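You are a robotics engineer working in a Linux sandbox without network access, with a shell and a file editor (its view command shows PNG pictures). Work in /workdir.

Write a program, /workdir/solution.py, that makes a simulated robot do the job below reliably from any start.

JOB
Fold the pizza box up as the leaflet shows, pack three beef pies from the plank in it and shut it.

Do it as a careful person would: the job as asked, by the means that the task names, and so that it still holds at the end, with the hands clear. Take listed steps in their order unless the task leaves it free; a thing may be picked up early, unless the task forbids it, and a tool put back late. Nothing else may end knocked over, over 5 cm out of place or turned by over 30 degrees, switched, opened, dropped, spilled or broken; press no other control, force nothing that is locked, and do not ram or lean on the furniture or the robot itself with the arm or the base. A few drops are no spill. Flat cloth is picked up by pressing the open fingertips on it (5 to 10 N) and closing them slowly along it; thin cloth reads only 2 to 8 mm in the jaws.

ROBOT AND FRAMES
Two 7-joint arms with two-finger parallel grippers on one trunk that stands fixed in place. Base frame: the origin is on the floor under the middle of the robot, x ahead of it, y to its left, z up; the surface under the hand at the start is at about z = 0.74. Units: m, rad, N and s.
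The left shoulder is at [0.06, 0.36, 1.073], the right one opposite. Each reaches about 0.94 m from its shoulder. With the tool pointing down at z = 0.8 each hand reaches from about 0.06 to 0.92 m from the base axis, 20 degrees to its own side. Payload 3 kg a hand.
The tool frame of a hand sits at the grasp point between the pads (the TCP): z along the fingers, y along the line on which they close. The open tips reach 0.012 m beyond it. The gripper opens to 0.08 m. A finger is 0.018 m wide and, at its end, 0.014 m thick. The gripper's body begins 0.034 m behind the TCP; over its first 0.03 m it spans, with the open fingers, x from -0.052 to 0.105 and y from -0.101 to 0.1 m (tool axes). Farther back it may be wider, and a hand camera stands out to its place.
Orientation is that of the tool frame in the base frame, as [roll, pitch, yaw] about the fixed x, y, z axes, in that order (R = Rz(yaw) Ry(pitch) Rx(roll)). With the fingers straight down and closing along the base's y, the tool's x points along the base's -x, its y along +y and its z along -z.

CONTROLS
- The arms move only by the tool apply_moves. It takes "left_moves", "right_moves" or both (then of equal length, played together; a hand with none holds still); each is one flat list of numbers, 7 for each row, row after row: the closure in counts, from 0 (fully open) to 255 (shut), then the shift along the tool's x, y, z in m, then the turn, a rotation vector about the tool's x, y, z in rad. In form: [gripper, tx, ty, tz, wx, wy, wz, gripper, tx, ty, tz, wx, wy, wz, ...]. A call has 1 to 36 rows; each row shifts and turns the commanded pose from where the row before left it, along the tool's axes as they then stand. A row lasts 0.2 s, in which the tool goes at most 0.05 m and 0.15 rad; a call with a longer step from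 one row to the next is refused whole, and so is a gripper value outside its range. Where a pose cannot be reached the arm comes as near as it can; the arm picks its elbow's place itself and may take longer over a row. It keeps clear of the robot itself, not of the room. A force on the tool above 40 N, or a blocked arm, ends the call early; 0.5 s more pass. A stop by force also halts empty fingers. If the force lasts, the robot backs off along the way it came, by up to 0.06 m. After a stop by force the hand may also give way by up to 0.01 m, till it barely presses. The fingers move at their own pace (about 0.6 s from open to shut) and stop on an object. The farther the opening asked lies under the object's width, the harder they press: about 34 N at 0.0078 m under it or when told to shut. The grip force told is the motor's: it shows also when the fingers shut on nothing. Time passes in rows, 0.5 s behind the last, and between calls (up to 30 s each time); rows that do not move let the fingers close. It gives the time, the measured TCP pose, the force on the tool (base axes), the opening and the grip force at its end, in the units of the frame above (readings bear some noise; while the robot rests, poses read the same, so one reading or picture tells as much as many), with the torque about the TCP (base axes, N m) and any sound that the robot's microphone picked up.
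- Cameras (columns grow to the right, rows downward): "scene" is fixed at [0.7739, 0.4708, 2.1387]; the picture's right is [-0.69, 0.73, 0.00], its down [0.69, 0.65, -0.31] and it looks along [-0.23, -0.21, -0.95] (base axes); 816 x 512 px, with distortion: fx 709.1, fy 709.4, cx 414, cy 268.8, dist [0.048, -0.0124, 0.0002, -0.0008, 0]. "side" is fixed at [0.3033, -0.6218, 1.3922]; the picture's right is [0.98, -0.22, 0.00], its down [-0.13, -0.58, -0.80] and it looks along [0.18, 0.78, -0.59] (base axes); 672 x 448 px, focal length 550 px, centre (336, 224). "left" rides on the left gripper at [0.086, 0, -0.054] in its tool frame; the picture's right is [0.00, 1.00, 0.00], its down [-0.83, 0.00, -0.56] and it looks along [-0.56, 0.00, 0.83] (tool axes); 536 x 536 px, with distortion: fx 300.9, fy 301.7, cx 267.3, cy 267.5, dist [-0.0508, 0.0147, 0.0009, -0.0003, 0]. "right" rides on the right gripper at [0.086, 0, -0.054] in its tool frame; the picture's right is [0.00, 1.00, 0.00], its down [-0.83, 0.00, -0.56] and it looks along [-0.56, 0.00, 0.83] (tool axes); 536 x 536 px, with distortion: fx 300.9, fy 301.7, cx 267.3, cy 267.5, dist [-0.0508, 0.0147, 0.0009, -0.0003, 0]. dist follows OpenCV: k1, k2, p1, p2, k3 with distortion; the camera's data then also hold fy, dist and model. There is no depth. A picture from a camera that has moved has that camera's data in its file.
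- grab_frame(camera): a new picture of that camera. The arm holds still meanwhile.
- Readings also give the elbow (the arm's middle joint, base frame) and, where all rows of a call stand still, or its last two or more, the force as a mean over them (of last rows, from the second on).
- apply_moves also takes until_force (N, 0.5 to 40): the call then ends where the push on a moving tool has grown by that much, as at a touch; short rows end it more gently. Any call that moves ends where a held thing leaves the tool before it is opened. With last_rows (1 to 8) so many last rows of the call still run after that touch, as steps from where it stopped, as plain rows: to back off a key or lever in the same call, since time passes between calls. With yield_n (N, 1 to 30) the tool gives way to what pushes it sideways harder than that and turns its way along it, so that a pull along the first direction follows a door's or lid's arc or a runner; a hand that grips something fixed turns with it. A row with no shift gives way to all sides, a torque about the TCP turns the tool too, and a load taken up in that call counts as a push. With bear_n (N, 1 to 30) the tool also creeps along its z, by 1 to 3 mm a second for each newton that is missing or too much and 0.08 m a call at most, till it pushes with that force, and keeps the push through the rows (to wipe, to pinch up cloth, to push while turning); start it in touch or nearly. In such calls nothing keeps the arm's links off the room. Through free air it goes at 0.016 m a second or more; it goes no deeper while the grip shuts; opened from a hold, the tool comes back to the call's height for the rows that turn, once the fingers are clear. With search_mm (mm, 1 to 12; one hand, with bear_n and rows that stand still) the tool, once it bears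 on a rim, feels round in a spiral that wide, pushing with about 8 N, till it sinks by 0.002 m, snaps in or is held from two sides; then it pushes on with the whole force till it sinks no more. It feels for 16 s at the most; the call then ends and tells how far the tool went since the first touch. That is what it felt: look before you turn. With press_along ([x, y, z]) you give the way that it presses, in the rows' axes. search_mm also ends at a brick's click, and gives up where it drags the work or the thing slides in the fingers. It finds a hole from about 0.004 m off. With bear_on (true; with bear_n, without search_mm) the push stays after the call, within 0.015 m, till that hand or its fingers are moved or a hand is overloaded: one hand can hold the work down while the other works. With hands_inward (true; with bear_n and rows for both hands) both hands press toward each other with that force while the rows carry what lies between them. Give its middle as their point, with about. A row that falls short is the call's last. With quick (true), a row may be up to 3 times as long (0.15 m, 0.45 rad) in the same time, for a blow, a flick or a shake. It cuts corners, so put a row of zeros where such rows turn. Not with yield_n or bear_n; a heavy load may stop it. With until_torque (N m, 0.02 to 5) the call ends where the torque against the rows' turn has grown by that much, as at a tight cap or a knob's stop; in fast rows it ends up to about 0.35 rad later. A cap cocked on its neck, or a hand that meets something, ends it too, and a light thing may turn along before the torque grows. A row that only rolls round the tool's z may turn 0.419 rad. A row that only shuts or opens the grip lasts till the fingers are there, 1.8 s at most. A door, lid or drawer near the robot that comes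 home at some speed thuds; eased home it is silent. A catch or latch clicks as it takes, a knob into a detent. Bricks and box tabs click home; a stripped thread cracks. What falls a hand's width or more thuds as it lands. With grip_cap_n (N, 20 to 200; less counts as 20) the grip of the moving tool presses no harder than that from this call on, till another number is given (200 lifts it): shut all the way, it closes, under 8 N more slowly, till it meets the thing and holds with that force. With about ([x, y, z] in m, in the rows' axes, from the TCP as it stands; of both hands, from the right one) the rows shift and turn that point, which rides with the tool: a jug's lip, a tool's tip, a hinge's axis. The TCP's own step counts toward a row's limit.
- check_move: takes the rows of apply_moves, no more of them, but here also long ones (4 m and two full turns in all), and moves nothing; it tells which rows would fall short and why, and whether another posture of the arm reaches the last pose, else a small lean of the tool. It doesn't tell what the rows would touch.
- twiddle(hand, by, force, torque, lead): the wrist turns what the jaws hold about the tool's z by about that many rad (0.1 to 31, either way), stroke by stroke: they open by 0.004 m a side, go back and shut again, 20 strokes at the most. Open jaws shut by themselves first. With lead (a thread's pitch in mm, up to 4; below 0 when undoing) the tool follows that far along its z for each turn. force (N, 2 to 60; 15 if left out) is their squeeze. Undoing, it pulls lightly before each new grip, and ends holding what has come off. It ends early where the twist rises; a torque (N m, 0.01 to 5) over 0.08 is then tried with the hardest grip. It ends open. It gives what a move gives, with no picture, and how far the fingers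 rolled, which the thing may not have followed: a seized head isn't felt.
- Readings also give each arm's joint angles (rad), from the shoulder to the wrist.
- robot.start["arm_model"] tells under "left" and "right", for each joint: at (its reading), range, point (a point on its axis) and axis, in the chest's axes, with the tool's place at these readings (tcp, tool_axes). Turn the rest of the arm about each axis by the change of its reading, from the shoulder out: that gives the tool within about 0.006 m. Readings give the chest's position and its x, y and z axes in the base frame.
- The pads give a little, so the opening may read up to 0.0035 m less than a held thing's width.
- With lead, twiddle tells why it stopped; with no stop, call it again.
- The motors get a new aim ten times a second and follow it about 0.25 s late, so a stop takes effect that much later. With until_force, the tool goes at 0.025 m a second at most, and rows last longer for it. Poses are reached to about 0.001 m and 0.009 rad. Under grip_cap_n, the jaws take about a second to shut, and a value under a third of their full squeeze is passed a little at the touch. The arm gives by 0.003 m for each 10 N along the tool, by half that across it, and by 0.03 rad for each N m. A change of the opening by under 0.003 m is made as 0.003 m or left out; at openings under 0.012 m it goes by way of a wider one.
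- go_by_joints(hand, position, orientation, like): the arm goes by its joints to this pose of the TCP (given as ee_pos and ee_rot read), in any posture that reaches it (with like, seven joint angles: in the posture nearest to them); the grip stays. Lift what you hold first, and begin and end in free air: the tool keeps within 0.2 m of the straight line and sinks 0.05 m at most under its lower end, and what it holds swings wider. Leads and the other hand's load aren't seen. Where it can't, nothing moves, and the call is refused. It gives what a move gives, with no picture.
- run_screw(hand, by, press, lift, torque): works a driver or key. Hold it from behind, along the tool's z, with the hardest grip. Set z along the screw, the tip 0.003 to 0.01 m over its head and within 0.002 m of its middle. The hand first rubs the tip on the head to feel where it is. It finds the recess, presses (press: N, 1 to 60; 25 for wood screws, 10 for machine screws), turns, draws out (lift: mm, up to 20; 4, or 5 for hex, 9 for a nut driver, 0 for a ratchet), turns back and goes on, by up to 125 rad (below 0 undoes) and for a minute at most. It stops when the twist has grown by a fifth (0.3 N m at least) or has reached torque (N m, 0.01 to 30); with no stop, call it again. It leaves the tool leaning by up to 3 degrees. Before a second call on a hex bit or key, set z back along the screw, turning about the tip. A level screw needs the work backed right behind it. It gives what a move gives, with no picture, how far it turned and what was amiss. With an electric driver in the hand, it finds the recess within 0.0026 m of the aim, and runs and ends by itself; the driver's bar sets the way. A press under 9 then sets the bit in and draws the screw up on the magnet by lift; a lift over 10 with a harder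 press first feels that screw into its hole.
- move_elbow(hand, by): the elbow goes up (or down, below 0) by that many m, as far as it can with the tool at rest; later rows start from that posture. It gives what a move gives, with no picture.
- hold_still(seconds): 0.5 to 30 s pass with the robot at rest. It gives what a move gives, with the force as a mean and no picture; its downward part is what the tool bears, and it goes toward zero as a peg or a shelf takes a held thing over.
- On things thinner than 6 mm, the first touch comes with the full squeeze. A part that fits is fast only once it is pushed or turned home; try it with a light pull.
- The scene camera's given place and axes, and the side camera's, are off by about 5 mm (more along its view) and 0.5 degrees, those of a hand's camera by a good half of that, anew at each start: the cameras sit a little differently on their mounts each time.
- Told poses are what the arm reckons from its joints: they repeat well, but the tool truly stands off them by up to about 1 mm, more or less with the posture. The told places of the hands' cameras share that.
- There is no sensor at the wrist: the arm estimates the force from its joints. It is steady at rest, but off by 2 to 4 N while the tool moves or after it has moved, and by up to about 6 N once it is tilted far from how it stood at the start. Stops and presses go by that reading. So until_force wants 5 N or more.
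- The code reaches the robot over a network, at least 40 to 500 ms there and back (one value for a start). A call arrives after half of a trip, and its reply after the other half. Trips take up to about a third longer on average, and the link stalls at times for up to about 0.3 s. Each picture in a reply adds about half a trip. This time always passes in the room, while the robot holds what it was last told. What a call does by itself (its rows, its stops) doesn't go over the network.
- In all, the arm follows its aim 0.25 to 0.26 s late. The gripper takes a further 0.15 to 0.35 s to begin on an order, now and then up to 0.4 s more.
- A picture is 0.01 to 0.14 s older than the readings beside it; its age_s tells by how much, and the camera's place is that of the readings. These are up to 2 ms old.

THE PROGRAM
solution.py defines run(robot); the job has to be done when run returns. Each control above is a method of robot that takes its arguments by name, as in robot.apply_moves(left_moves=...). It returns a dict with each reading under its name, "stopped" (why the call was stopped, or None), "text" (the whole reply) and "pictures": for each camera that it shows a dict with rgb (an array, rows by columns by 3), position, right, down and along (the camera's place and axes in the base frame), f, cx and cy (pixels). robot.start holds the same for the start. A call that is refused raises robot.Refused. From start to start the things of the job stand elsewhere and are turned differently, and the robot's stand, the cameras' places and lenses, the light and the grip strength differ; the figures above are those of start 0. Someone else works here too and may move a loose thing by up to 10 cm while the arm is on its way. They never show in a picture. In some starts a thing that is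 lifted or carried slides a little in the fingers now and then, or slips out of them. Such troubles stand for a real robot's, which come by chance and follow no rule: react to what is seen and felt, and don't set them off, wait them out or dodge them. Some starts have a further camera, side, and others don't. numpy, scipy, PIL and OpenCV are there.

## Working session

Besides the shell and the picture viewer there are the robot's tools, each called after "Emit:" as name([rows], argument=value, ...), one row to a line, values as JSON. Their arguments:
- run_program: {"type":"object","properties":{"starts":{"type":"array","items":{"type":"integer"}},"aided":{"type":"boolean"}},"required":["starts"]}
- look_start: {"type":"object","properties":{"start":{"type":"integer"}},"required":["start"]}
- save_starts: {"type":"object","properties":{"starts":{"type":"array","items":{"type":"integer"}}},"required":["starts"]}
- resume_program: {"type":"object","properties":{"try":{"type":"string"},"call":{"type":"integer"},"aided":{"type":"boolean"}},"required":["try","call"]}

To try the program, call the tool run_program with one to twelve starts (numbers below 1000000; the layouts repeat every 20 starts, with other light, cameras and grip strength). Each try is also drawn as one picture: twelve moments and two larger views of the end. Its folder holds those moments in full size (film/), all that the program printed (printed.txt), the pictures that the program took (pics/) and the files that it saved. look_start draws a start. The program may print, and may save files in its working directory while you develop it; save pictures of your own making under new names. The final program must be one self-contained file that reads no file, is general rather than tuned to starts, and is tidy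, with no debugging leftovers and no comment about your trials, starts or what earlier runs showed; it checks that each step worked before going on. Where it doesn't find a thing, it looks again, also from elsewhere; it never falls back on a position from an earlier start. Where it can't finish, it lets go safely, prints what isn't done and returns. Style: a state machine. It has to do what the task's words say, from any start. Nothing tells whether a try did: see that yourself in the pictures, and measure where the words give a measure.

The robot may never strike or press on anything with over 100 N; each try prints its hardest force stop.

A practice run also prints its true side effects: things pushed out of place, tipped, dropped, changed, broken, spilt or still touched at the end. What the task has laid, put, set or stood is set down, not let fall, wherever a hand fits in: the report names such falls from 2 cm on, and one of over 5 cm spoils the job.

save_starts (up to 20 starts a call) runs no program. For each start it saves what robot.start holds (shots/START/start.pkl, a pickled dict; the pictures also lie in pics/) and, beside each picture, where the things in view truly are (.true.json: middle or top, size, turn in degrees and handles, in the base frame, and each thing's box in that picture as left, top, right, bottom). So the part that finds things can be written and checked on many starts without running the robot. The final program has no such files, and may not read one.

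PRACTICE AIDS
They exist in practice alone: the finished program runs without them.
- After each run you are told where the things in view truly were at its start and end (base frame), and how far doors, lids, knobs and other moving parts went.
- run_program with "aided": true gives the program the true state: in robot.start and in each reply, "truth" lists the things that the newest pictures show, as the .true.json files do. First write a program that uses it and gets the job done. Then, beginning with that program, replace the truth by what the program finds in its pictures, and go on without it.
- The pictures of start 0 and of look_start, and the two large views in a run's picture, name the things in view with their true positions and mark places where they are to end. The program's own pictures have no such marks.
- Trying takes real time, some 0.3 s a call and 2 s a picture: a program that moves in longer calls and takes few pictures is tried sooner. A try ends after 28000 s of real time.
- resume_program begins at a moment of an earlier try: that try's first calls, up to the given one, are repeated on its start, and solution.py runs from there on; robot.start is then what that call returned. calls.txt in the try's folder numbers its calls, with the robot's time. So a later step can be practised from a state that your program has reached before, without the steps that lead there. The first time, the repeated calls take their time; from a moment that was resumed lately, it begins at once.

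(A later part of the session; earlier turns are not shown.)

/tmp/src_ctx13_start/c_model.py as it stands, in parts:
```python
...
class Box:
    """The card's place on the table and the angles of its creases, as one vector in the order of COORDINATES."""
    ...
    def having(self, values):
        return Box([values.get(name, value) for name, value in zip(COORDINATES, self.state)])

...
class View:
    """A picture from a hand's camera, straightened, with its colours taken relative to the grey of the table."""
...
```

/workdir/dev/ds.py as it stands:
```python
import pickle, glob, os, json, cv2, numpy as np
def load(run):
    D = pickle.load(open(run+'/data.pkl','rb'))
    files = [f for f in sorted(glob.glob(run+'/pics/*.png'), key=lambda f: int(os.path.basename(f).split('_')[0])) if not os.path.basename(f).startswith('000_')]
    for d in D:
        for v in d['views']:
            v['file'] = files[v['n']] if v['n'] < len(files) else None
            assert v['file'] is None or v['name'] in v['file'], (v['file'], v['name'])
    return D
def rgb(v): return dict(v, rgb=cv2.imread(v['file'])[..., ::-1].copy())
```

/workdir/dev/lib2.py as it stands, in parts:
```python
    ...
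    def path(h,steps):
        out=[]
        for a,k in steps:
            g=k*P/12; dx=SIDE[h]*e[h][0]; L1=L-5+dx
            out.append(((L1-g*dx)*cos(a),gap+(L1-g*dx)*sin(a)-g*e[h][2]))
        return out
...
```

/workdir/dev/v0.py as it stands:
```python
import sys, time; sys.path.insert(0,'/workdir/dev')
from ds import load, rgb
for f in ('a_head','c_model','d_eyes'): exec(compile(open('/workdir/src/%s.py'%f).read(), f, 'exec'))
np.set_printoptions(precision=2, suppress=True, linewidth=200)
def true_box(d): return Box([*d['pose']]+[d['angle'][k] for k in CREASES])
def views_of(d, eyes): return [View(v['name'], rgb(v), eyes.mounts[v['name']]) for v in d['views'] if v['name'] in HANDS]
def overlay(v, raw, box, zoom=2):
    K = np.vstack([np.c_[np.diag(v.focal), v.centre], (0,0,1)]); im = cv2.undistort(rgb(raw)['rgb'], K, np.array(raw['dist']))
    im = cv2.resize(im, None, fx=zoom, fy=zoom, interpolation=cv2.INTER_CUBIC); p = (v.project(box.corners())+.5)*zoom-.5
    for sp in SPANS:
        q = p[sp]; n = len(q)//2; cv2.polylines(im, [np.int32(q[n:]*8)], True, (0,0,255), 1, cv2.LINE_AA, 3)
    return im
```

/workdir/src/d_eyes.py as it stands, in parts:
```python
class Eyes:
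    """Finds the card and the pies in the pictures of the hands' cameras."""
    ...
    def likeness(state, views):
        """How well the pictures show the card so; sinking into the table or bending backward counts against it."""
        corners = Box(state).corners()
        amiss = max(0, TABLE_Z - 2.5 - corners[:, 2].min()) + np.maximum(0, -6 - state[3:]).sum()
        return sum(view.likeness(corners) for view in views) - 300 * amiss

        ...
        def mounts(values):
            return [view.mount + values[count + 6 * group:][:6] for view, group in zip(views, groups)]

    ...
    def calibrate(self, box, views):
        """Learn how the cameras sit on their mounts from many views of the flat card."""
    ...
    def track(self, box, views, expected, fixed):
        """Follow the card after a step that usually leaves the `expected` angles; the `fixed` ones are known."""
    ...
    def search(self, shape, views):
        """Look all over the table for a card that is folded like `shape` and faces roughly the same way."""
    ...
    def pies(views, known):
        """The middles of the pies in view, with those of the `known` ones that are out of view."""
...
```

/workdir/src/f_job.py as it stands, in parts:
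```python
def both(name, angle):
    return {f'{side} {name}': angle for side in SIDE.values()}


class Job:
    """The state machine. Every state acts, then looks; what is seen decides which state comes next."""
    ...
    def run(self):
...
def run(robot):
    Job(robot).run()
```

View /tmp/m.png

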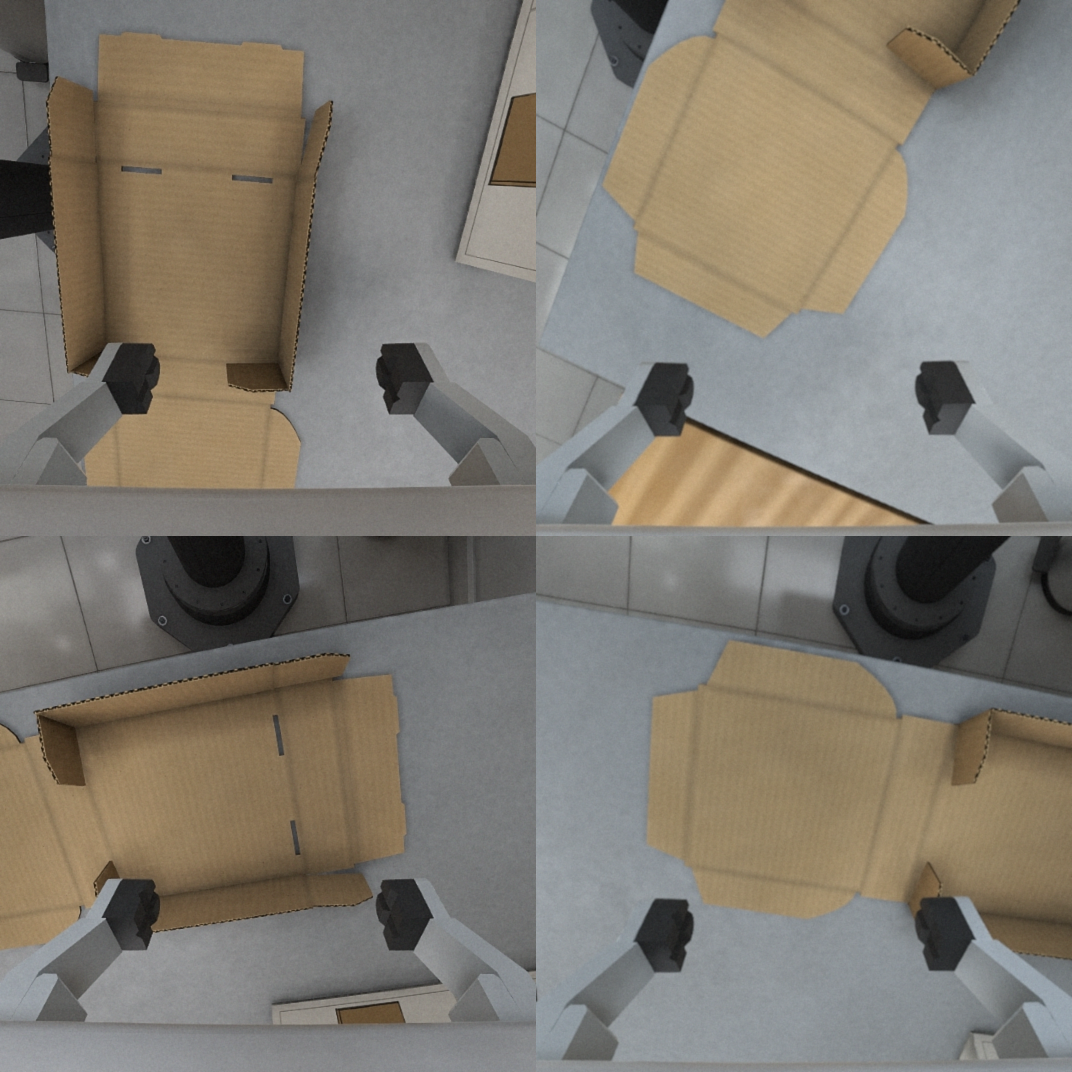

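```bash
cd /workdir; ls runs/134_start211/pics/*.png | xargs -n1 basename | tr '\n' ' '; cat dev/mont.py; cat src/x_truth.py; cat dev/rs.py
```

```text
000_left.png 000_right.png 000_scene.png 000_side.png 002_left.png 003_right.png 006_left.png 007_right.png 009_left.png 011_right.png 014_left.png 015_right.png 018_left.png 019_right.png 021_left.png 022_right.png 051_left.png 052_right.png 054_left.png 055_right.png 074_left.png 075_right.png 077_left.png 078_right.png 097_left.png 098_right.png 100_left.png 101_right.png 120_left.png 121_right.png 123_left.png 124_right.png 142_left.png 143_right.png 146_left.png 147_right.png 163_left.png 164_right.png 166_left.png 167_right.png 214_left.png 215_right.png 217_left.png 218_right.png 227_left.png 228_right.png 230_left.png 231_right.png 246_left.png 247_right.png 249_left.png 250_right.png 266_left.png 267_right.png 270_left.png 271_right.png 287_left.png 288_right.png 290_left.png 291_right.png 306_left.png 307_right.png 309_left.png 310_right.png 313_left.png 315_left.png 329_left.png 330_right.png 333_left.png 334_right.png 339_left.png 341_left.png 359_left.png 361_right.png 364_left.png 365_right.png 369_left.png 371_left.png 375_left.png 377_left.png 391_left.png 392_right.png 394_left.png 395_right.png 398_left.png 400_left.png 404_left.png 408_left.png 409_right.png 413_left.png 414_right.png 418_left.png 420_left.png 424_left.png 425_right.png 427_left.png 428_right.png 431_left.png 433_left.png 437_left.png 438_right.png 440_left.png 441_right.png 445_left.png 447_left.png 451_left.png 452_right.png 454_left.png 455_right.png 458_left.png 460_left.png 464_left.png 465_right.png 467_left.png 468_right.png 471_left.png 473_left.png 478_left.png 479_right.png 481_left.png 482_right.png 485_left.png 487_left.png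 491_left.png 492_right.png 494_left.png 495_right.png import sys,glob
from PIL import Image, ImageDraw
def mont(fs,out,cols=3,scale=1.0):
    ims=[Image.open(f).convert('RGB') for f in fs]
    ims=[i.resize((int(i.width*scale),int(i.height*scale)),Image.LANCZOS) for i in ims]
    w=max(i.width for i in ims);h=max(i.height for i in ims)
    W=Image.new('RGB',(w*min(cols,len(ims)),h*((len(ims)+cols-1)//cols)))
    for k,(i,f) in enumerate(zip(ims,fs)):
        ImageDraw.Draw(i).text((3,3),f.split('/')[-1],fill=(255,255,0))
        W.paste(i,((k%cols)*w,(k//cols)*h))
    W.save(out)
if __name__=='__main__':
    mont(sys.argv[4:],sys.argv[1],int(sys.argv[2]),float(sys.argv[3]))
# ---------------- development only: perception from the truth, logs and data
import pickle
np.set_printoptions(precision=1, suppress=True, linewidth=200)
_LOG = open('log.txt', 'w')
def log(*a): print(*a, file=_LOG, flush=True)
NAMES = {'left side':'far side','right side':'near side','left front ear':'far front ear','right front ear':'near front ear','left back ear':'far back ear','right back ear':'near back ear','front wall':'front','wall top':'top','inner wall':'inner','back wall':'back','lid':'lid','left lid wing':'far wing','right lid wing':'near wing','lid flap':'flap'}
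SHORT = {'far side':'fS','near side':'nS','far front ear':'fFe','near front ear':'nFe','far back ear':'fBe','near back ear':'nBe','far wing':'fW','near wing':'nW'}
def show(angle, prev=None): return ' '.join('%s=%.0f'%(SHORT.get(k,k),v) for k,v in angle.items() if abs(v-(prev or {}).get(k,0))>1.5)
class TBox:
    def __init__(s, frame, angle): s.frame, s.angle = frame, dict(angle)
_ANG = {}
def true_state(things, old=None):
    T = {t['name'].replace('pizza box ',''): t for t in things}
    angle = dict(old.angle) if old else {k: 0.0 for k in NAMES.values()}
    angle.update(_ANG); angle.update({NAMES[k]: t['now'] for k, t in T.items() if k in NAMES})
    _ANG.update(angle)
    if 'pizza box' not in T: return TBox(old.frame if old else None, angle)
    t = T['pizza box']; th = (t['yaw']+360) % 360-180; A = [(0,0)]; P = [t['centre'][:2]]
    ref = {'left side':(91.5,0),'right side':(-91.5,0),'back wall':(0,-96.5),'front wall':(0,96.5)}
    if abs(angle['back']) < 1:
        ref['lid'] = (0,-144.8)
        if abs(angle['lid']) < 1: ref.update({'left lid wing':(87.1,-236.3),'right lid wing':(-87.1,-236.3),'lid flap':(0,-328)})
    for k, q in ref.items():
        if k in T: A.append(q); P.append(T[k]['pivot'][:2])
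    A = np.array(A,float); P = np.array(P)*1000
    if len(A) > 3:
        a = A-A.mean(0); p = P-P.mean(0); th = np.degrees(np.arctan2((a[:,0]*p[:,1]-a[:,1]*p[:,0]).sum(), (a*p).sum()))
    return TBox(Frame(*(P.mean(0)-turn((0,0,th))[:2,:2]@A.mean(0)), th), angle)
def true_pies(things):
    out = []
    for t in things:
        if t['name'] == 'beef pie' and all(np.linalg.norm(vec(*t['centre'])*1000-p) > 10 for p in out): out.append(vec(*t['centre'])*1000)
    return out
DATA = []; _NOW = [0]
_Eyes = Eyes; _STEP = ['']
class Eyes(_Eyes):
    n = 0; state = None
    def picture(s, hand):
        r = s.robot.grab_frame(camera=hand); p = r['pictures'][hand]; v = View(hand, p, s.mounts[hand])
        v.raw = dict({k: x for k, x in p.items() if k != 'rgb'}, truth=r.get('truth', []), name=hand, n=s.n); s.n += 1
        return v
    def note(s, tag, views, box, **more):
        things = [t for v in views for t in v.raw['truth']]; old = getattr(s, 'seen', None); line = '%-13s t=%.0f '%(tag, _NOW[0])
        line += 'box %.0f %.0f %.1f '%tuple(box.state[:3])+show(box.angle, old and old.angle) if box else 'NOT SEEN'
        d = dict(tag=tag, views=[v.raw for v in views], seen=box and box.state, mounts={h: m.copy() for h, m in s.mounts.items()}, **more)
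        if things:
            st = s.state = true_state(things, s.state)
            if st.frame: d.update(pose=(*st.frame.origin[:2], st.frame.heading), angle=dict(st.angle), pies=true_pies(things))
            if box and st.frame:
                e = box.state[:3]-d['pose']; bad = ['%s=%.0f'%(SHORT.get(k,k), a) for k, a in st.angle.items() if abs(a-box.angle[k]) > (2 if k == 'lid' else 9 if 'ear' in k else 5.5)]
                if bad or np.abs(e*(1,1,3)).max() > 2.2: line += ' !TRUE %s '%e+' '.join(bad)
        s.seen = box or old; DATA.append(d); pickle.dump(DATA, open('data.pkl', 'wb')); log(line)
    def track(s, box, views, usual, fixed):
        new = _Eyes.track(s, box, views, usual, fixed); s.note(_STEP[0], views, new, before=box.state, usual=usual, fixed=fixed); return new
    def calibrate(s, box, views):
        new = _Eyes.calibrate(s, box, views); s.note('calib', views, new); return new
    def search(s, shape, views):
        new = _Eyes.search(s, shape, views)
        if new is None or _NOW[0] > 15: s.note('search', views, new, before=shape.state)
        return new
    def pies(s, views, known):
        out = _Eyes.pies(views, known); T = true_pies([t for v in views for t in v.raw['truth']])
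        if _STEP[0] in ('pack', 'find_pies'): print('   pies', *[p.round(0) for p in out], 'true', *T, file=_TRACE)
        return out
_untwist0 = Arms.untwist
def _untwist(s, hand):
    t, q = s.reply['time'], s.reply[hand+'_joint angles'][2]; _untwist0(s, hand)
    if s.reply['time'] > t: print('   untwist', hand, '%.1f -> %.1f in %.1f s'%(q, s.reply[hand+'_joint angles'][2], s.reply['time']-t), s.reply['stopped'], file=_TRACE)
Arms.untwist = _untwist
_swing0 = Arms.swing
def _swing(s, hand, *a):
    _swing0(s, hand, *a); _trace(s, [hand], 'swing ')
Arms.swing = _swing
_attempt = Job.attempt
def _att(s, state, action):
    _STEP[0] = state; return _attempt(s, state, action)
Job.attempt = _att
def _swivel(s, h):
    d = s.measured(h)[0][:2]-SHOULDER[h]; e = 1000*vec(*s.reply[h+'_elbow'][:2])-SHOULDER[h]
    return (d[0]*e[1]-d[1]*e[0])/np.linalg.norm(d)
_TRACE = open('trace.txt', 'w'); _take0 = Arms._take; _play0 = Arms._play
def _trace(s, hands, mark=''):
    import sys
    _NOW[0] = s.reply['time']; f = sys._getframe(1); names = []
    while f: names.append(f.f_code.co_name); f = f.f_back
    who = '/'.join([n for n in names if n not in ('_trace','_play','move','fly','run','<module>','_run_code','_run_module_code','run_path','_run_module_as_main','<genexpr>')][:2])
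    ang = {NAMES[k]: t['now'] for t in s.reply.get('truth', []) for k in [t['name'].replace('pizza box ','')] if k in NAMES}
    _ANG.update(ang); prev = getattr(s, '_ang', {}); ch = show(ang, prev); s._ang = {**prev, **{k: v for k, v in ang.items() if abs(v-prev.get(k,0)) > 1.5}}
    line = '%s%.0f %s '%(mark, s.reply['time'], who)+' '.join('%s%s e%s F%s w%.1f g%.0f'%(h[0], s.place(h).round(0), s.give(h), (s.frame.axes.T@vec(*s.reply[h+'_contact_force'])).round(0), s.width(h), s.grip_force(h)) for h in hands)+' elb %.0f %.0f y%.0f q3 %.1f %.1f '%(_swivel(s,'left'), _swivel(s,'right'), 1000*s.reply['left_elbow'][1], s.reply['left_joint angles'][2], s.reply['right_joint angles'][2])+ch
    line = line.replace('. ',' ').replace('.]',']').replace('[ ','[').replace('[ ','[').replace('  ',' ').replace('  ',' ')
    print(line, file=_TRACE, flush=True); return line
def _play(s, chains):
    try: _play0(s, chains)
    except Trouble:
        log(_trace(s, chains, 'STOP ')); log('   ', (s.reply['stopped'] or '')[:110], *_extra(s)); raise
    _trace(s, chains)
    if _extra(s): log('  NOTE t=%.0f'%s.reply['time'], *_extra(s))
def _extra(s): return [l[:200] for l in s.reply['text'].split('\n') if l.strip() and not l.startswith(('left_','right_','time','chest','stop','hardest')) and 'joints allow' not in l]
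Arms._play = _play
_let_go0 = Job.let_go
def _let_go(s):
    import sys
    log('  TROUBLE', str(sys.exc_info()[1])[:80]); _let_go0(s); s._troubles = getattr(s, '_troubles', 0)+1
    if s._troubles >= MAX_TROUBLES: raise SystemExit
Job.let_go = _let_go
MAX_TROUBLES = 5
_run0 = run
def run(robot):
    try: _run0(robot)
    except SystemExit: pass
"""rs.py RUN TAG[:k] [extra.py] : builds solution.py so that it resumes after the k-th look with that tag; prints the call"""
import sys, pickle, re, subprocess, numpy as np
run = '/workdir/runs/'+sys.argv[1]; tag, _, k = sys.argv[2].partition(':')
D = pickle.load(open(run+'/data.pkl','rb')); idx = [i for i, d in enumerate(D) if d['tag'] == tag][int(k or -1)]; d = D[idx]
grabs = [l for l in open(run+'/calls.txt') if 'grab_frame' in l]; lines = open(run+'/calls.txt').read().splitlines()
call = int(re.match(r'\s*(\d+)', grabs[d['views'][-1]['n']]).group(1))
while 'grab_frame' in [l for l in lines if re.match(r'\s*%d\b'%call, l)][0]: call -= 1
pies = [list(p) for p in D[0]['pies']] if D[0].get('pies') else []
if tag in ('pack', 'shut', 'press') and d.get('pies'): pies = [list(p) for p in d['pies']]
locked = d['angle']['front'] > 85 and d['angle']['inner'] > 90
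src = '''
def _find(self):
    self.take_box(Box(%r)); self.eyes.mounts = {h: np.array(m) for h, m in %r.items()}; self.calibrated = True
    self.clicks_before_roll = %r; self.work_x = %r; self.pies = [np.array(p) for p in %r]; Job.find = _find0
_find0 = Job.find; Job.find = _find
''' % ([float(x) for x in d['seen']], {h: [float(x) for x in m] for h, m in d['mounts'].items()}, -2 if locked else None, float(d['seen'][0]), [[float(x) for x in p] for p in pies])
open('/tmp/rs_extra.py','w').write(src + (open(sys.argv[3]).read() if len(sys.argv) > 3 else ''))
subprocess.run(['/workdir/dev/mk2.sh','/tmp/rs_extra.py']); print('call', call, np.round(d['seen']))
```

```bash
cd /workdir; P=runs/134_start211/pics; python dev/mont.py /tmp/m.png 4 0.7 $P/359_left.png $P/364_left.png $P/369_left.png $P/371_left.png $P/398_left.png $P/400_left.png $P/404_left.png $P/408_left.png $P/418_left.png $P/420_left.png $P/431_left.png $P/433_left.png; for n in 359 364 369 371 398 400 404 408 418 420 431 433; do python -c "
import json; j=json.load(open('$P/${n}_left.json')); print($n,[round(x,3) for x in j['position']], [round(x,2) for x in j['right']])"; done
```

```text
359 [0.619, 0.065, 1.09] [0.99, 0.12, 0.0]
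364 [0.492, 0.059, 1.09] [0.14, 0.99, 0.0]
369 [0.606, 0.2, 0.924] [0.87, 0.5, -0.0]
371 [0.607, 0.199, 0.844] [0.87, 0.5, -0.0]
398 [0.607, 0.2, 0.924] [0.87, 0.5, 0.0]
400 [0.608, 0.199, 0.843] [0.87, 0.5, 0.0]
404 [0.774, 0.372, 0.924] [-1.0, -0.0, -0.0]
408 [0.618, 0.065, 1.09] [0.99, 0.12, 0.0]
418 [0.608, 0.2, 0.924] [0.87, 0.5, 0.0]
420 [0.608, 0.199, 0.843] [0.87, 0.5, 0.0]
431 [0.607, 0.2, 0.925] [0.87, 0.5, -0.0]
433 [0.607, 0.199, 0.844] [0.87, 0.5, -0.0]
```

View /tmp/m.png

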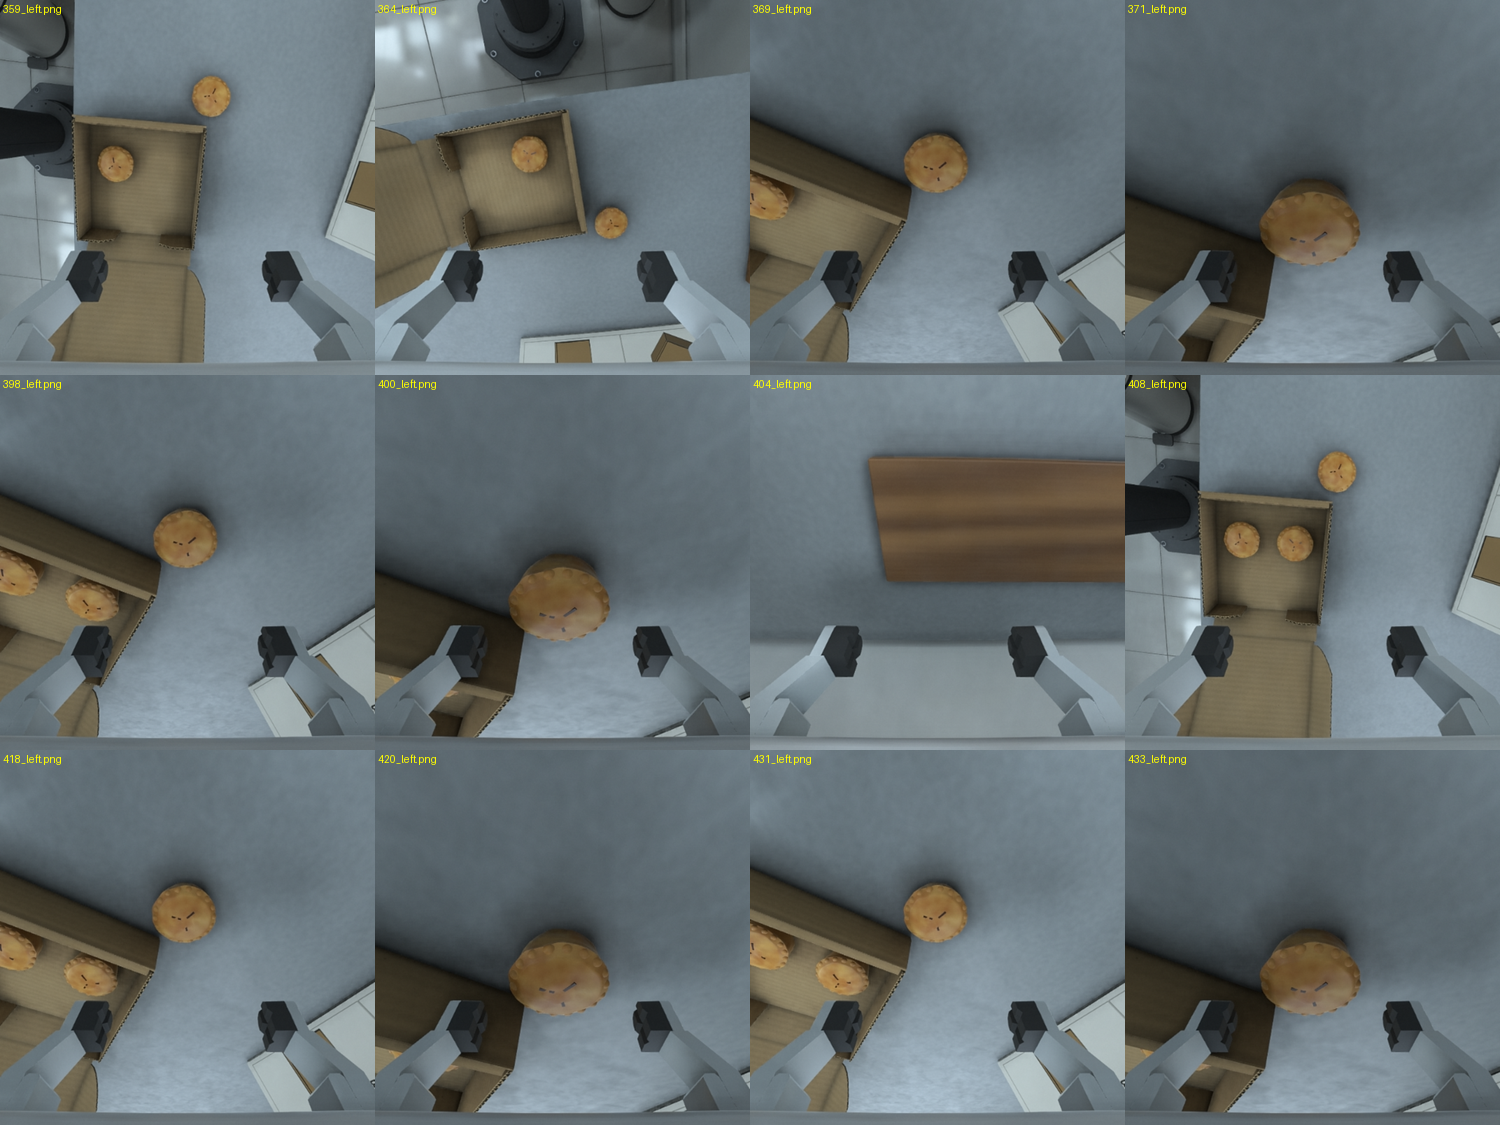

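```bash
cd /workdir; cat > /tmp/t1.py <<'E'
import sys, json, numpy as np, cv2
sys.path.insert(0,'/workdir'); import solution as S
from PIL import Image
np.set_printoptions(precision=1, suppress=True)
def load(f):
    j=json.load(open(f+'.json')); j['rgb']=np.array(Image.open(f+'.png').convert('RGB')); return S.View('left', j, np.zeros(6))
P='/workdir/runs/134_start211/pics/'
ims=[]
for n in (313,315,339,341,359,369,371,398,400):
    v=load(P+'%d_left'%n); print(n, S.Eyes.pies([v],[]))
    ims.append(np.uint8(np.clip(v.yellow/1.2,0,1)*255))
W=np.vstack([np.hstack(ims[i:i+3]) for i in (0,3,6)]); cv2.imwrite('/tmp/m.png', cv2.resize(cv2.applyColorMap(W, cv2.COLORMAP_JET),None,fx=.7,fy=.7))
E
python /tmp/t1.py
```

```text
313 [array([678., 449., 766.]), array([583., 459., 766.]), array([774.6, 459.4, 766. ])]
315 [array([677., 446., 766.])]
339 [array([776., 461., 766.])]
341 [array([775.5, 457.3, 766. ])]
359 [array([647.8, 123.4, 754. ]), array([514.6,   9. , 766. ])]
369 [array([649.4, 122.6, 754. ]), array([532.7,  19. , 766. ])]
371 []
398 [array([650.3, 121.9, 754. ]), array([599.1,  23.8, 766. ]), array([532.9,  20.6, 766. ])]
400 []
```

View /tmp/m.png

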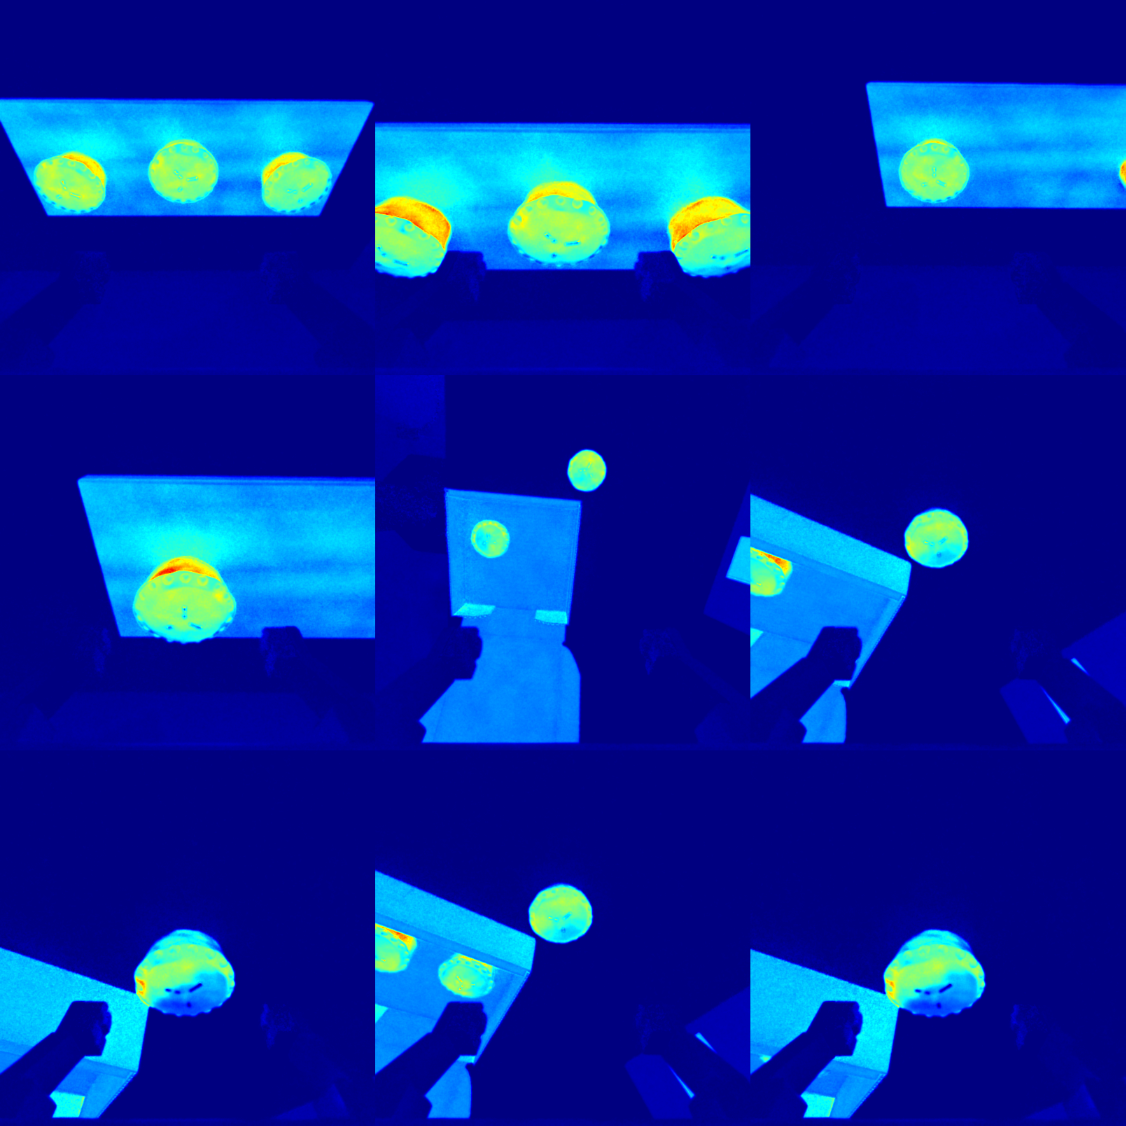

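```bash
cd /workdir; ls runs/134_start210/pics/*.png | xargs -n1 basename | tail -32 | tr '\n' ' '; P=runs/134_start210/pics; python dev/mont.py /tmp/m.png 2 1 $(ls $P/*.png | tail -4); tail -75 runs/134_start210/calls.txt | tr '\n' ';'
```

```text
375_left.png 376_right.png 378_left.png 379_right.png 390_left.png 391_right.png 393_left.png 394_right.png 396_left.png 397_right.png 399_left.png 400_right.png 407_left.png 408_right.png 410_left.png 411_right.png 417_left.png 418_right.png 420_left.png 421_right.png 428_left.png 429_right.png 431_left.png 432_right.png 438_left.png 439_right.png 441_left.png 442_right.png 449_left.png 450_right.png 452_left.png 453_right.png 326 772.5 s grab_frame;327 773.2 s grab_frame;328 777.0 s apply_moves;329 777.5 s grab_frame;330 778.4 s grab_frame;331 782.7 s apply_moves;332 784.9 s apply_moves;333 787.9 s apply_moves;334 796.1 s apply_moves;335 803.9 s apply_moves;336 812.1 s apply_moves;337 814.1 s apply_moves;338 817.1 s apply_moves;339 821.1 s apply_moves;340 821.5 s grab_frame;341 822.2 s grab_frame;342 826.0 s apply_moves;343 826.5 s grab_frame;344 827.2 s grab_frame;345 832.2 s apply_moves;346 832.6 s grab_frame;347 833.4 s grab_frame;348 837.3 s apply_moves;349 837.8 s grab_frame;350 838.5 s grab_frame;351 841.7 s apply_moves;352 845.5 s apply_moves;353 850.6 s hold_still;354 852.4 s apply_moves;355 856.3 s apply_moves;356 856.7 s grab_frame;357 857.4 s grab_frame;358 861.3 s apply_moves;359 861.9 s grab_frame;360 862.6 s grab_frame;361 865.6 s apply_moves;362 869.6 s apply_moves;363 874.6 s hold_still;364 876.4 s apply_moves;365 880.5 s apply_moves;366 881.0 s grab_frame;367 881.7 s grab_frame;368 885.6 s apply_moves;369 886.1 s grab_frame;370 886.8 s grab_frame;371 889.8 s apply_moves;372 893.5 s apply_moves;373 898.5 s hold_still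;374 900.4 s apply_moves;375 904.5 s apply_moves;376 905.0 s grab_frame;377 905.6 s grab_frame;378 909.4 s apply_moves;379 909.9 s grab_frame;380 910.6 s grab_frame;381 913.6 s apply_moves;382 917.6 s apply_moves;383 922.6 s hold_still;384 924.4 s apply_moves;385 928.5 s apply_moves;386 929.0 s grab_frame;387 929.7 s grab_frame;388 933.5 s apply_moves;389 933.9 s grab_frame;390 934.7 s grab_frame;391 937.6 s apply_moves;392 941.4 s apply_moves;393 946.4 s hold_still;394 948.2 s apply_moves;395 952.2 s apply_moves;396 952.7 s grab_frame;397 953.4 s grab_frame;398 957.2 s apply_moves;399 957.7 s grab_frame;400 958.4 s grab_frame;
```

View /tmp/m.png

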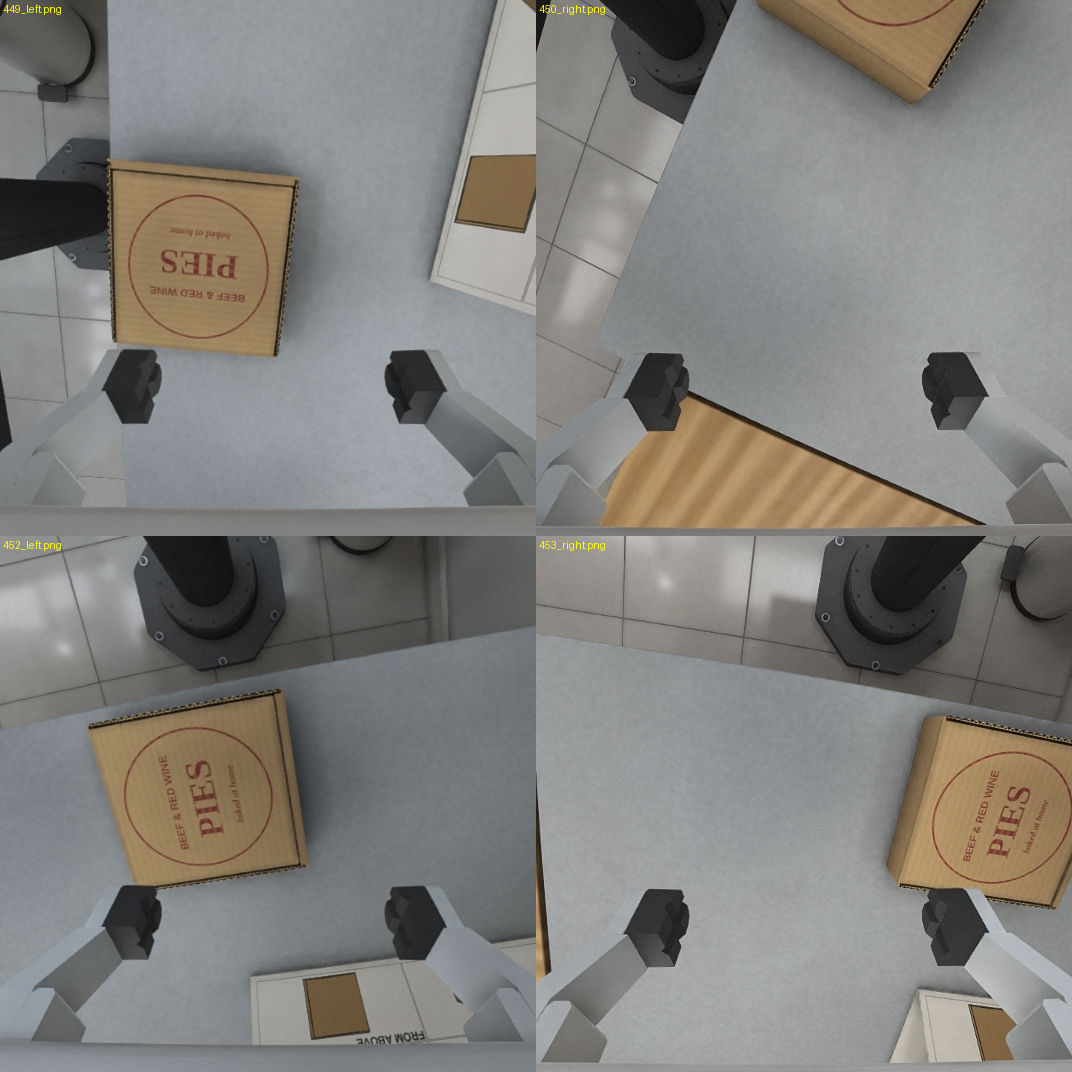

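```bash
cd /workdir; cat > dev/rp.py <<'E'
"""replay helpers for unaided runs"""
import sys, json, glob, numpy as np, cv2, importlib
sys.path.insert(0,'/workdir'); import solution as S
from PIL import Image
np.set_printoptions(precision=1, suppress=True, linewidth=200)
def files(run): return [f[:-4] for f in sorted(glob.glob('/workdir/runs/%s/pics/*.png'%run)) if '/000_' not in f]
def load(f, eyes):
    j=json.load(open(f+'.json')); j['rgb']=np.array(Image.open(f+'.png').convert('RGB')); h=f.split('_')[-1]; return S.View(h, j, eyes.mounts[h])
def calibrated(run):
    eyes=S.Eyes(None); F=files(run); v=[load(f,eyes) for f in F[:8]]
    box=eyes.search(S.Box(np.zeros(len(S.COORDINATES))), v[:2]); eyes.calibrate(box, v); return eyes, F
def show(b): return 'None' if b is None else '%s '%b.state[:3]+' '.join('%s=%.1f'%(k,v) for k,v in b.angle.items() if k not in S.Job.LOCKED)
E
cat > /tmp/t2.py <<'E'
sys_path=__import__('sys').path.insert(0,'/workdir/dev')
from rp import *
eyes,F=calibrated('134_start210'); print(eyes.mounts)
box=S.Box(np.zeros(len(S.COORDINATES))).having({'x':500,'y':-20,'back':34,'lid':7,'flap':101,**S.both('wing',44),**S.both('back ear',91),**S.Job.LOCKED})
for k,u in zip(range(-28,0,4),['shut','shut']+['press']*5):
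    v=[load(f,eyes) for f in (F[k:k+4] if k<-4 else F[k:])]
    box=eyes.track(box,v,S.Job.USUAL[u],S.Job.LOCKED); print(F[k][-10:],show(box))
for lid in range(80,93,1):
    print(lid, round(eyes.likeness(box.having({'lid':lid}).state,v)), round(eyes.likeness(box.having({'lid':lid,'back':90.3,'flap':99.8,**S.both('wing',87.7),'x':500,'y':18.5,'heading':-.6}).state,v)))
E
python /tmp/t2.py
```

```text
{'left': array([-2. ,  1.9,  0.2,  0.1,  0. ,  0.1]), 'right': array([-1.6,  1.2,  5.6, -0.4,  0.3,  0.4])}
s/390_left [500.6  26.9  -1.3] back=91.0 lid=71.6 flap=101.0 far wing=88.6 far back ear=90.9 near wing=87.3 near back ear=90.9
s/396_left [500.3  27.   -1.1] back=90.7 lid=71.9 flap=101.4 far wing=88.1 far back ear=90.6 near wing=85.3 near back ear=90.8
s/407_left [499.9  19.8  -1. ] back=89.7 lid=86.6 flap=101.4 far wing=88.2 far back ear=90.5 near wing=84.9 near back ear=90.7
s/417_left [500.   19.7  -0.9] back=89.8 lid=86.5 flap=101.4 far wing=88.3 far back ear=90.4 near wing=84.8 near back ear=90.6
s/428_left [500.1  19.7  -0.9] back=89.9 lid=86.3 flap=101.4 far wing=88.4 far back ear=90.3 near wing=84.7 near back ear=90.5
s/438_left [500.2  19.7  -0.9] back=89.8 lid=86.5 flap=101.4 far wing=88.5 far back ear=90.2 near wing=84.6 near back ear=90.4
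s/449_left [500.2  19.7  -0.9] back=89.8 lid=86.5 flap=101.4 far wing=88.6 far back ear=90.1 near wing=84.5 near back ear=90.3
80 26933 26891
81 27065 26999
82 27167 27102
83 27262 27212
84 27377 27328
85 27448 27353
86 27481 27445
87 27589 27511
88 27635 27551
89 27681 27602
90 27737 27650
91 27726 27632
92 27723 27600
```

```bash
cd /workdir; cat dev/v3.py; ls -d runs/13[0-3]* runs/12[5-9]* | tr '\n' ' '; du -sh runs; df -h /workdir | tail -1
```

```text
exec(open('/workdir/dev/v0.py').read())
def ev(run):
    D = load(run); out = []; n = 0
    for d in D:
        if 'usual' not in d or 'pose' not in d or any(v['file'] is None for v in d['views']): continue
        e = Eyes(None); e.mounts = d['mounts']; V = views_of(d, e); b = e.track(Box(d['before']), V, d['usual'], d['fixed']); n += 1
        if b is None or d['seen'] is None: out.append('  %s new %s old %s'%(d['tag'], b is not None, d['seen'] is not None)); continue
        t = true_box(d); diff = [k for k in CREASES if abs(b.angle[k]-Box(d['seen']).angle[k]) > 3]
        if diff or np.abs(b.state-d['seen'])[:3].max() > 1: out.append('  %s %s '%(d['tag'], (b.state-t.state)[:3].round(1))+' '.join('%s new %.0f old %.0f true %.0f;'%(k, b.angle[k], Box(d['seen']).angle[k], t.angle[k]) for k in diff))
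    return '\n'.join(['%s %d'%(run, n)]+out)
if __name__ == '__main__':
    from multiprocessing import Pool
    cv2.setNumThreads(1); print('\n'.join(Pool(2).map(ev, sys.argv[1:], 1)))
runs/125_start40 runs/126_start30 runs/127_start20 runs/128_start30 runs/129_start30 runs/130_start133 runs/130_start60 runs/130_start61 runs/130_start62 runs/130_start64 runs/130_start65 runs/130_start67 runs/130_start70 runs/130_start71 runs/130_start74 runs/130_start76 runs/130_start79 runs/131_start70 runs/132_start133 runs/133_start153 runs/133_start52 runs/133_start57 runs/133_start58 runs/133_start63 runs/133_start66 runs/133_start68 runs/133_start69 runs/133_start75 runs/133_start85 runs/133_start90 runs/133_start91 4.6G	runs
/dev/vda        252G  6.1G   76G   8% /
```

```bash
cd /workdir; cat dev/v0.py; cat > /tmp/t3.py <<'E'
exec(open('/workdir/dev/v0.py').read())
import glob
def ev(run):
    try: D = load(run)
    except Exception as e: return ''
    out=[]
    for d in D:
        if d['tag'] not in ('shut','press') or d['seen'] is None or 'pose' not in d or any(v['file'] is None for v in d['views']): continue
        t=true_box(d)
        if t.angle['lid']<65: continue
        e = Eyes(None); e.mounts = d['mounts']; V = views_of(d, e); b=Box(d['seen'])
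        A=np.arange(66,94); L=np.array([e.likeness(b.having({'lid':a}).state,V) for a in A]); Ls=np.convolve(np.r_[L[0],L,L[-1]],[1/3]*3,'valid')
        out.append('%s %s true %.1f seen %.1f peak %d smooth %d  margin(90 vs best<=84) %d'%(run[-12:],d['tag'],t.angle['lid'],b.angle['lid'],A[L.argmax()],A[Ls.argmax()], L[A==90][0]-L[A<=84].max()))
    return '\n'.join(out)
if __name__ == '__main__':
    from multiprocessing import Pool
    cv2.setNumThreads(1); print('\n'.join(x for x in Pool(2).map(ev, sys.argv[1:], 1) if x))
E
python /tmp/t3.py runs/13[0-3]_* runs/12[0-9]_*
```

```text
import sys, time; sys.path.insert(0,'/workdir/dev')
from ds import load, rgb
for f in ('a_head','c_model','d_eyes'): exec(compile(open('/workdir/src/%s.py'%f).read(), f, 'exec'))
np.set_printoptions(precision=2, suppress=True, linewidth=200)
def true_box(d): return Box([*d['pose']]+[d['angle'][k] for k in CREASES])
def views_of(d, eyes): return [View(v['name'], rgb(v), eyes.mounts[v['name']]) for v in d['views'] if v['name'] in HANDS]
def overlay(v, raw, box, zoom=2):
    K = np.vstack([np.c_[np.diag(v.focal), v.centre], (0,0,1)]); im = cv2.undistort(rgb(raw)['rgb'], K, np.array(raw['dist']))
    im = cv2.resize(im, None, fx=zoom, fy=zoom, interpolation=cv2.INTER_CUBIC); p = (v.project(box.corners())+.5)*zoom-.5
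    for sp in SPANS:
        q = p[sp]; n = len(q)//2; cv2.polylines(im, [np.int32(q[n:]*8)], True, (0,0,255), 1, cv2.LINE_AA, 3)
    return im
/130_start60 shut true 73.1 seen 73.0 peak 73 smooth 74  margin(90 vs best<=84) -1192
/130_start60 shut true 73.1 seen 73.5 peak 74 smooth 74  margin(90 vs best<=84) -1684
/130_start60 press true 89.6 seen 87.5 peak 91 smooth 91  margin(90 vs best<=84) 529
/130_start61 shut true 76.2 seen 76.0 peak 77 smooth 77  margin(90 vs best<=84) -933
/130_start61 shut true 76.2 seen 76.4 peak 77 smooth 77  margin(90 vs best<=84) -1354
/130_start61 press true 89.6 seen 86.9 peak 91 smooth 91  margin(90 vs best<=84) 470
/130_start62 shut true 75.4 seen 75.0 peak 76 smooth 76  margin(90 vs best<=84) -1121
/130_start62 shut true 75.4 seen 75.3 peak 76 smooth 76  margin(90 vs best<=84) -1568
/130_start62 press true 89.9 seen 86.4 peak 91 smooth 91  margin(90 vs best<=84) 389
/130_start62 press true 89.9 seen 86.4 peak 91 smooth 91  margin(90 vs best<=84) 372
/130_start62 press true 90.0 seen 86.5 peak 91 smooth 90  margin(90 vs best<=84) 347
/130_start62 press true 90.0 seen 86.6 peak 91 smooth 91  margin(90 vs best<=84) 389
/130_start64 shut true 73.4 seen 73.2 peak 73 smooth 74  margin(90 vs best<=84) -1153
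/130_start64 shut true 73.4 seen 73.8 peak 74 smooth 74  margin(90 vs best<=84) -1627
/130_start64 press true 89.7 seen 87.5 peak 91 smooth 91  margin(90 vs best<=84) 430
/130_start65 shut true 73.2 seen 72.8 peak 73 smooth 73  margin(90 vs best<=84) -1187
/130_start65 shut true 73.2 seen 73.3 peak 74 smooth 74  margin(90 vs best<=84) -1565
/130_start65 press true 89.8 seen 87.1 peak 90 smooth 91  margin(90 vs best<=84) 456
/130_start67 shut true 74.1 seen 74.0 peak 74 smooth 74  margin(90 vs best<=84) -1090
/130_start67 shut true 74.1 seen 74.3 peak 75 smooth 75  margin(90 vs best<=84) -1596
/130_start67 press true 89.6 seen 87.4 peak 91 smooth 91  margin(90 vs best<=84) 438
/130_start71 shut true 75.3 seen 74.6 peak 75 smooth 75  margin(90 vs best<=84) -1185
/130_start71 shut true 75.3 seen 75.3 peak 76 smooth 76  margin(90 vs best<=84) -1593
/130_start71 press true 89.6 seen 86.6 peak 90 smooth 90  margin(90 vs best<=84) 355
/130_start74 shut true 72.1 seen 71.7 peak 72 smooth 72  margin(90 vs best<=84) -1289
/130_start74 shut true 72.1 seen 72.1 peak 73 smooth 73  margin(90 vs best<=84) -1762
/130_start74 press true 89.5 seen 87.4 peak 91 smooth 91  margin(90 vs best<=84) 529
/130_start76 shut true 74.2 seen 74.2 peak 75 smooth 75  margin(90 vs best<=84) -1014
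/130_start76 shut true 74.2 seen 74.6 peak 75 smooth 75  margin(90 vs best<=84) -1591
/130_start76 press true 89.5 seen 87.4 peak 91 smooth 91  margin(90 vs best<=84) 491
/130_start79 shut true 72.9 seen 72.6 peak 73 smooth 73  margin(90 vs best<=84) -1216
/130_start79 shut true 72.9 seen 73.2 peak 73 smooth 74  margin(90 vs best<=84) -1628
/130_start79 press true 89.5 seen 87.7 peak 91 smooth 91  margin(90 vs best<=84) 524
132_start133 shut true 74.0 seen 74.0 peak 74 smooth 75  margin(90 vs best<=84) -1234
132_start133 shut true 74.0 seen 74.7 peak 75 smooth 75  margin(90 vs best<=84) -1605
132_start133 press true 89.7 seen 87.8 peak 91 smooth 91  margin(90 vs best<=84) 537
133_start153 shut true 72.4 seen 72.3 peak 73 smooth 73  margin(90 vs best<=84) -1176
133_start153 shut true 72.4 seen 72.8 peak 73 smooth 73  margin(90 vs best<=84) -1610
133_start153 press true 89.5 seen 87.6 peak 91 smooth 91  margin(90 vs best<=84) 490
/133_start52 shut true 72.5 seen 72.1 peak 73 smooth 73  margin(90 vs best<=84) -1330
/133_start52 shut true 72.5 seen 72.5 peak 73 smooth 73  margin(90 vs best<=84) -1542
/133_start52 press true 89.8 seen 87.8 peak 91 smooth 91  margin(90 vs best<=84) 505
/133_start57 shut true 73.4 seen 73.4 peak 74 smooth 74  margin(90 vs best<=84) -1178
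/133_start57 shut true 73.4 seen 74.0 peak 74 smooth 75  margin(90 vs best<=84) -1619
/133_start57 press true 89.7 seen 87.7 peak 91 smooth 91  margin(90 vs best<=84) 484
/133_start58 shut true 73.4 seen 73.1 peak 74 smooth 74  margin(90 vs best<=84) -1170
/133_start58 shut true 73.4 seen 73.5 peak 74 smooth 74  margin(90 vs best<=84) -1650
/133_start58 press true 89.8 seen 87.5 peak 91 smooth 91  margin(90 vs best<=84) 483
/133_start63 shut true 72.2 seen 72.1 peak 73 smooth 73  margin(90 vs best<=84) -1367
/133_start63 shut true 72.2 seen 72.4 peak 73 smooth 73  margin(90 vs best<=84) -1729
/133_start63 press true 89.6 seen 87.4 peak 90 smooth 91  margin(90 vs best<=84) 545
/133_start66 shut true 76.2 seen 76.1 peak 77 smooth 77  margin(90 vs best<=84) -894
/133_start66 shut true 76.2 seen 76.5 peak 77 smooth 77  margin(90 vs best<=84) -1314
/133_start66 press true 89.8 seen 87.0 peak 90 smooth 91  margin(90 vs best<=84) 424
/133_start68 shut true 73.2 seen 73.2 peak 74 smooth 74  margin(90 vs best<=84) -1090
/133_start68 shut true 73.2 seen 73.6 peak 74 smooth 74  margin(90 vs best<=84) -1705
/133_start68 press true 89.5 seen 87.3 peak 91 smooth 91  margin(90 vs best<=84) 504
/133_start69 shut true 72.0 seen 71.7 peak 72 smooth 72  margin(90 vs best<=84) -1497
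/133_start69 shut true 72.0 seen 72.2 peak 72 smooth 72  margin(90 vs best<=84) -1729
/133_start69 press true 89.7 seen 87.5 peak 90 smooth 90  margin(90 vs best<=84) 419
/133_start75 shut true 72.8 seen 72.6 peak 73 smooth 73  margin(90 vs best<=84) -1221
/133_start75 shut true 72.8 seen 73.3 peak 73 smooth 74  margin(90 vs best<=84) -1632
/133_start75 press true 89.7 seen 87.6 peak 91 smooth 92  margin(90 vs best<=84) 631
/133_start85 shut true 72.9 seen 73.0 peak 73 smooth 73  margin(90 vs best<=84) -1157
/133_start85 shut true 72.9 seen 73.4 peak 74 smooth 74  margin(90 vs best<=84) -1599
/133_start85 press true 89.7 seen 87.8 peak 92 smooth 92  margin(90 vs best<=84) 537
/133_start90 shut true 71.5 seen 70.5 peak 71 smooth 71  margin(90 vs best<=84) -1548
/133_start90 shut true 71.5 seen 71.1 peak 71 smooth 71  margin(90 vs best<=84) -1865
/133_start90 press true 89.6 seen 87.0 peak 91 smooth 91  margin(90 vs best<=84) 415
/133_start91 shut true 73.6 seen 72.7 peak 73 smooth 73  margin(90 vs best<=84) -1313
/133_start91 shut true 73.6 seen 73.6 peak 74 smooth 74  margin(90 vs best<=84) -1509
/133_start91 press true 89.8 seen 87.0 peak 90 smooth 91  margin(90 vs best<=84) 542
```

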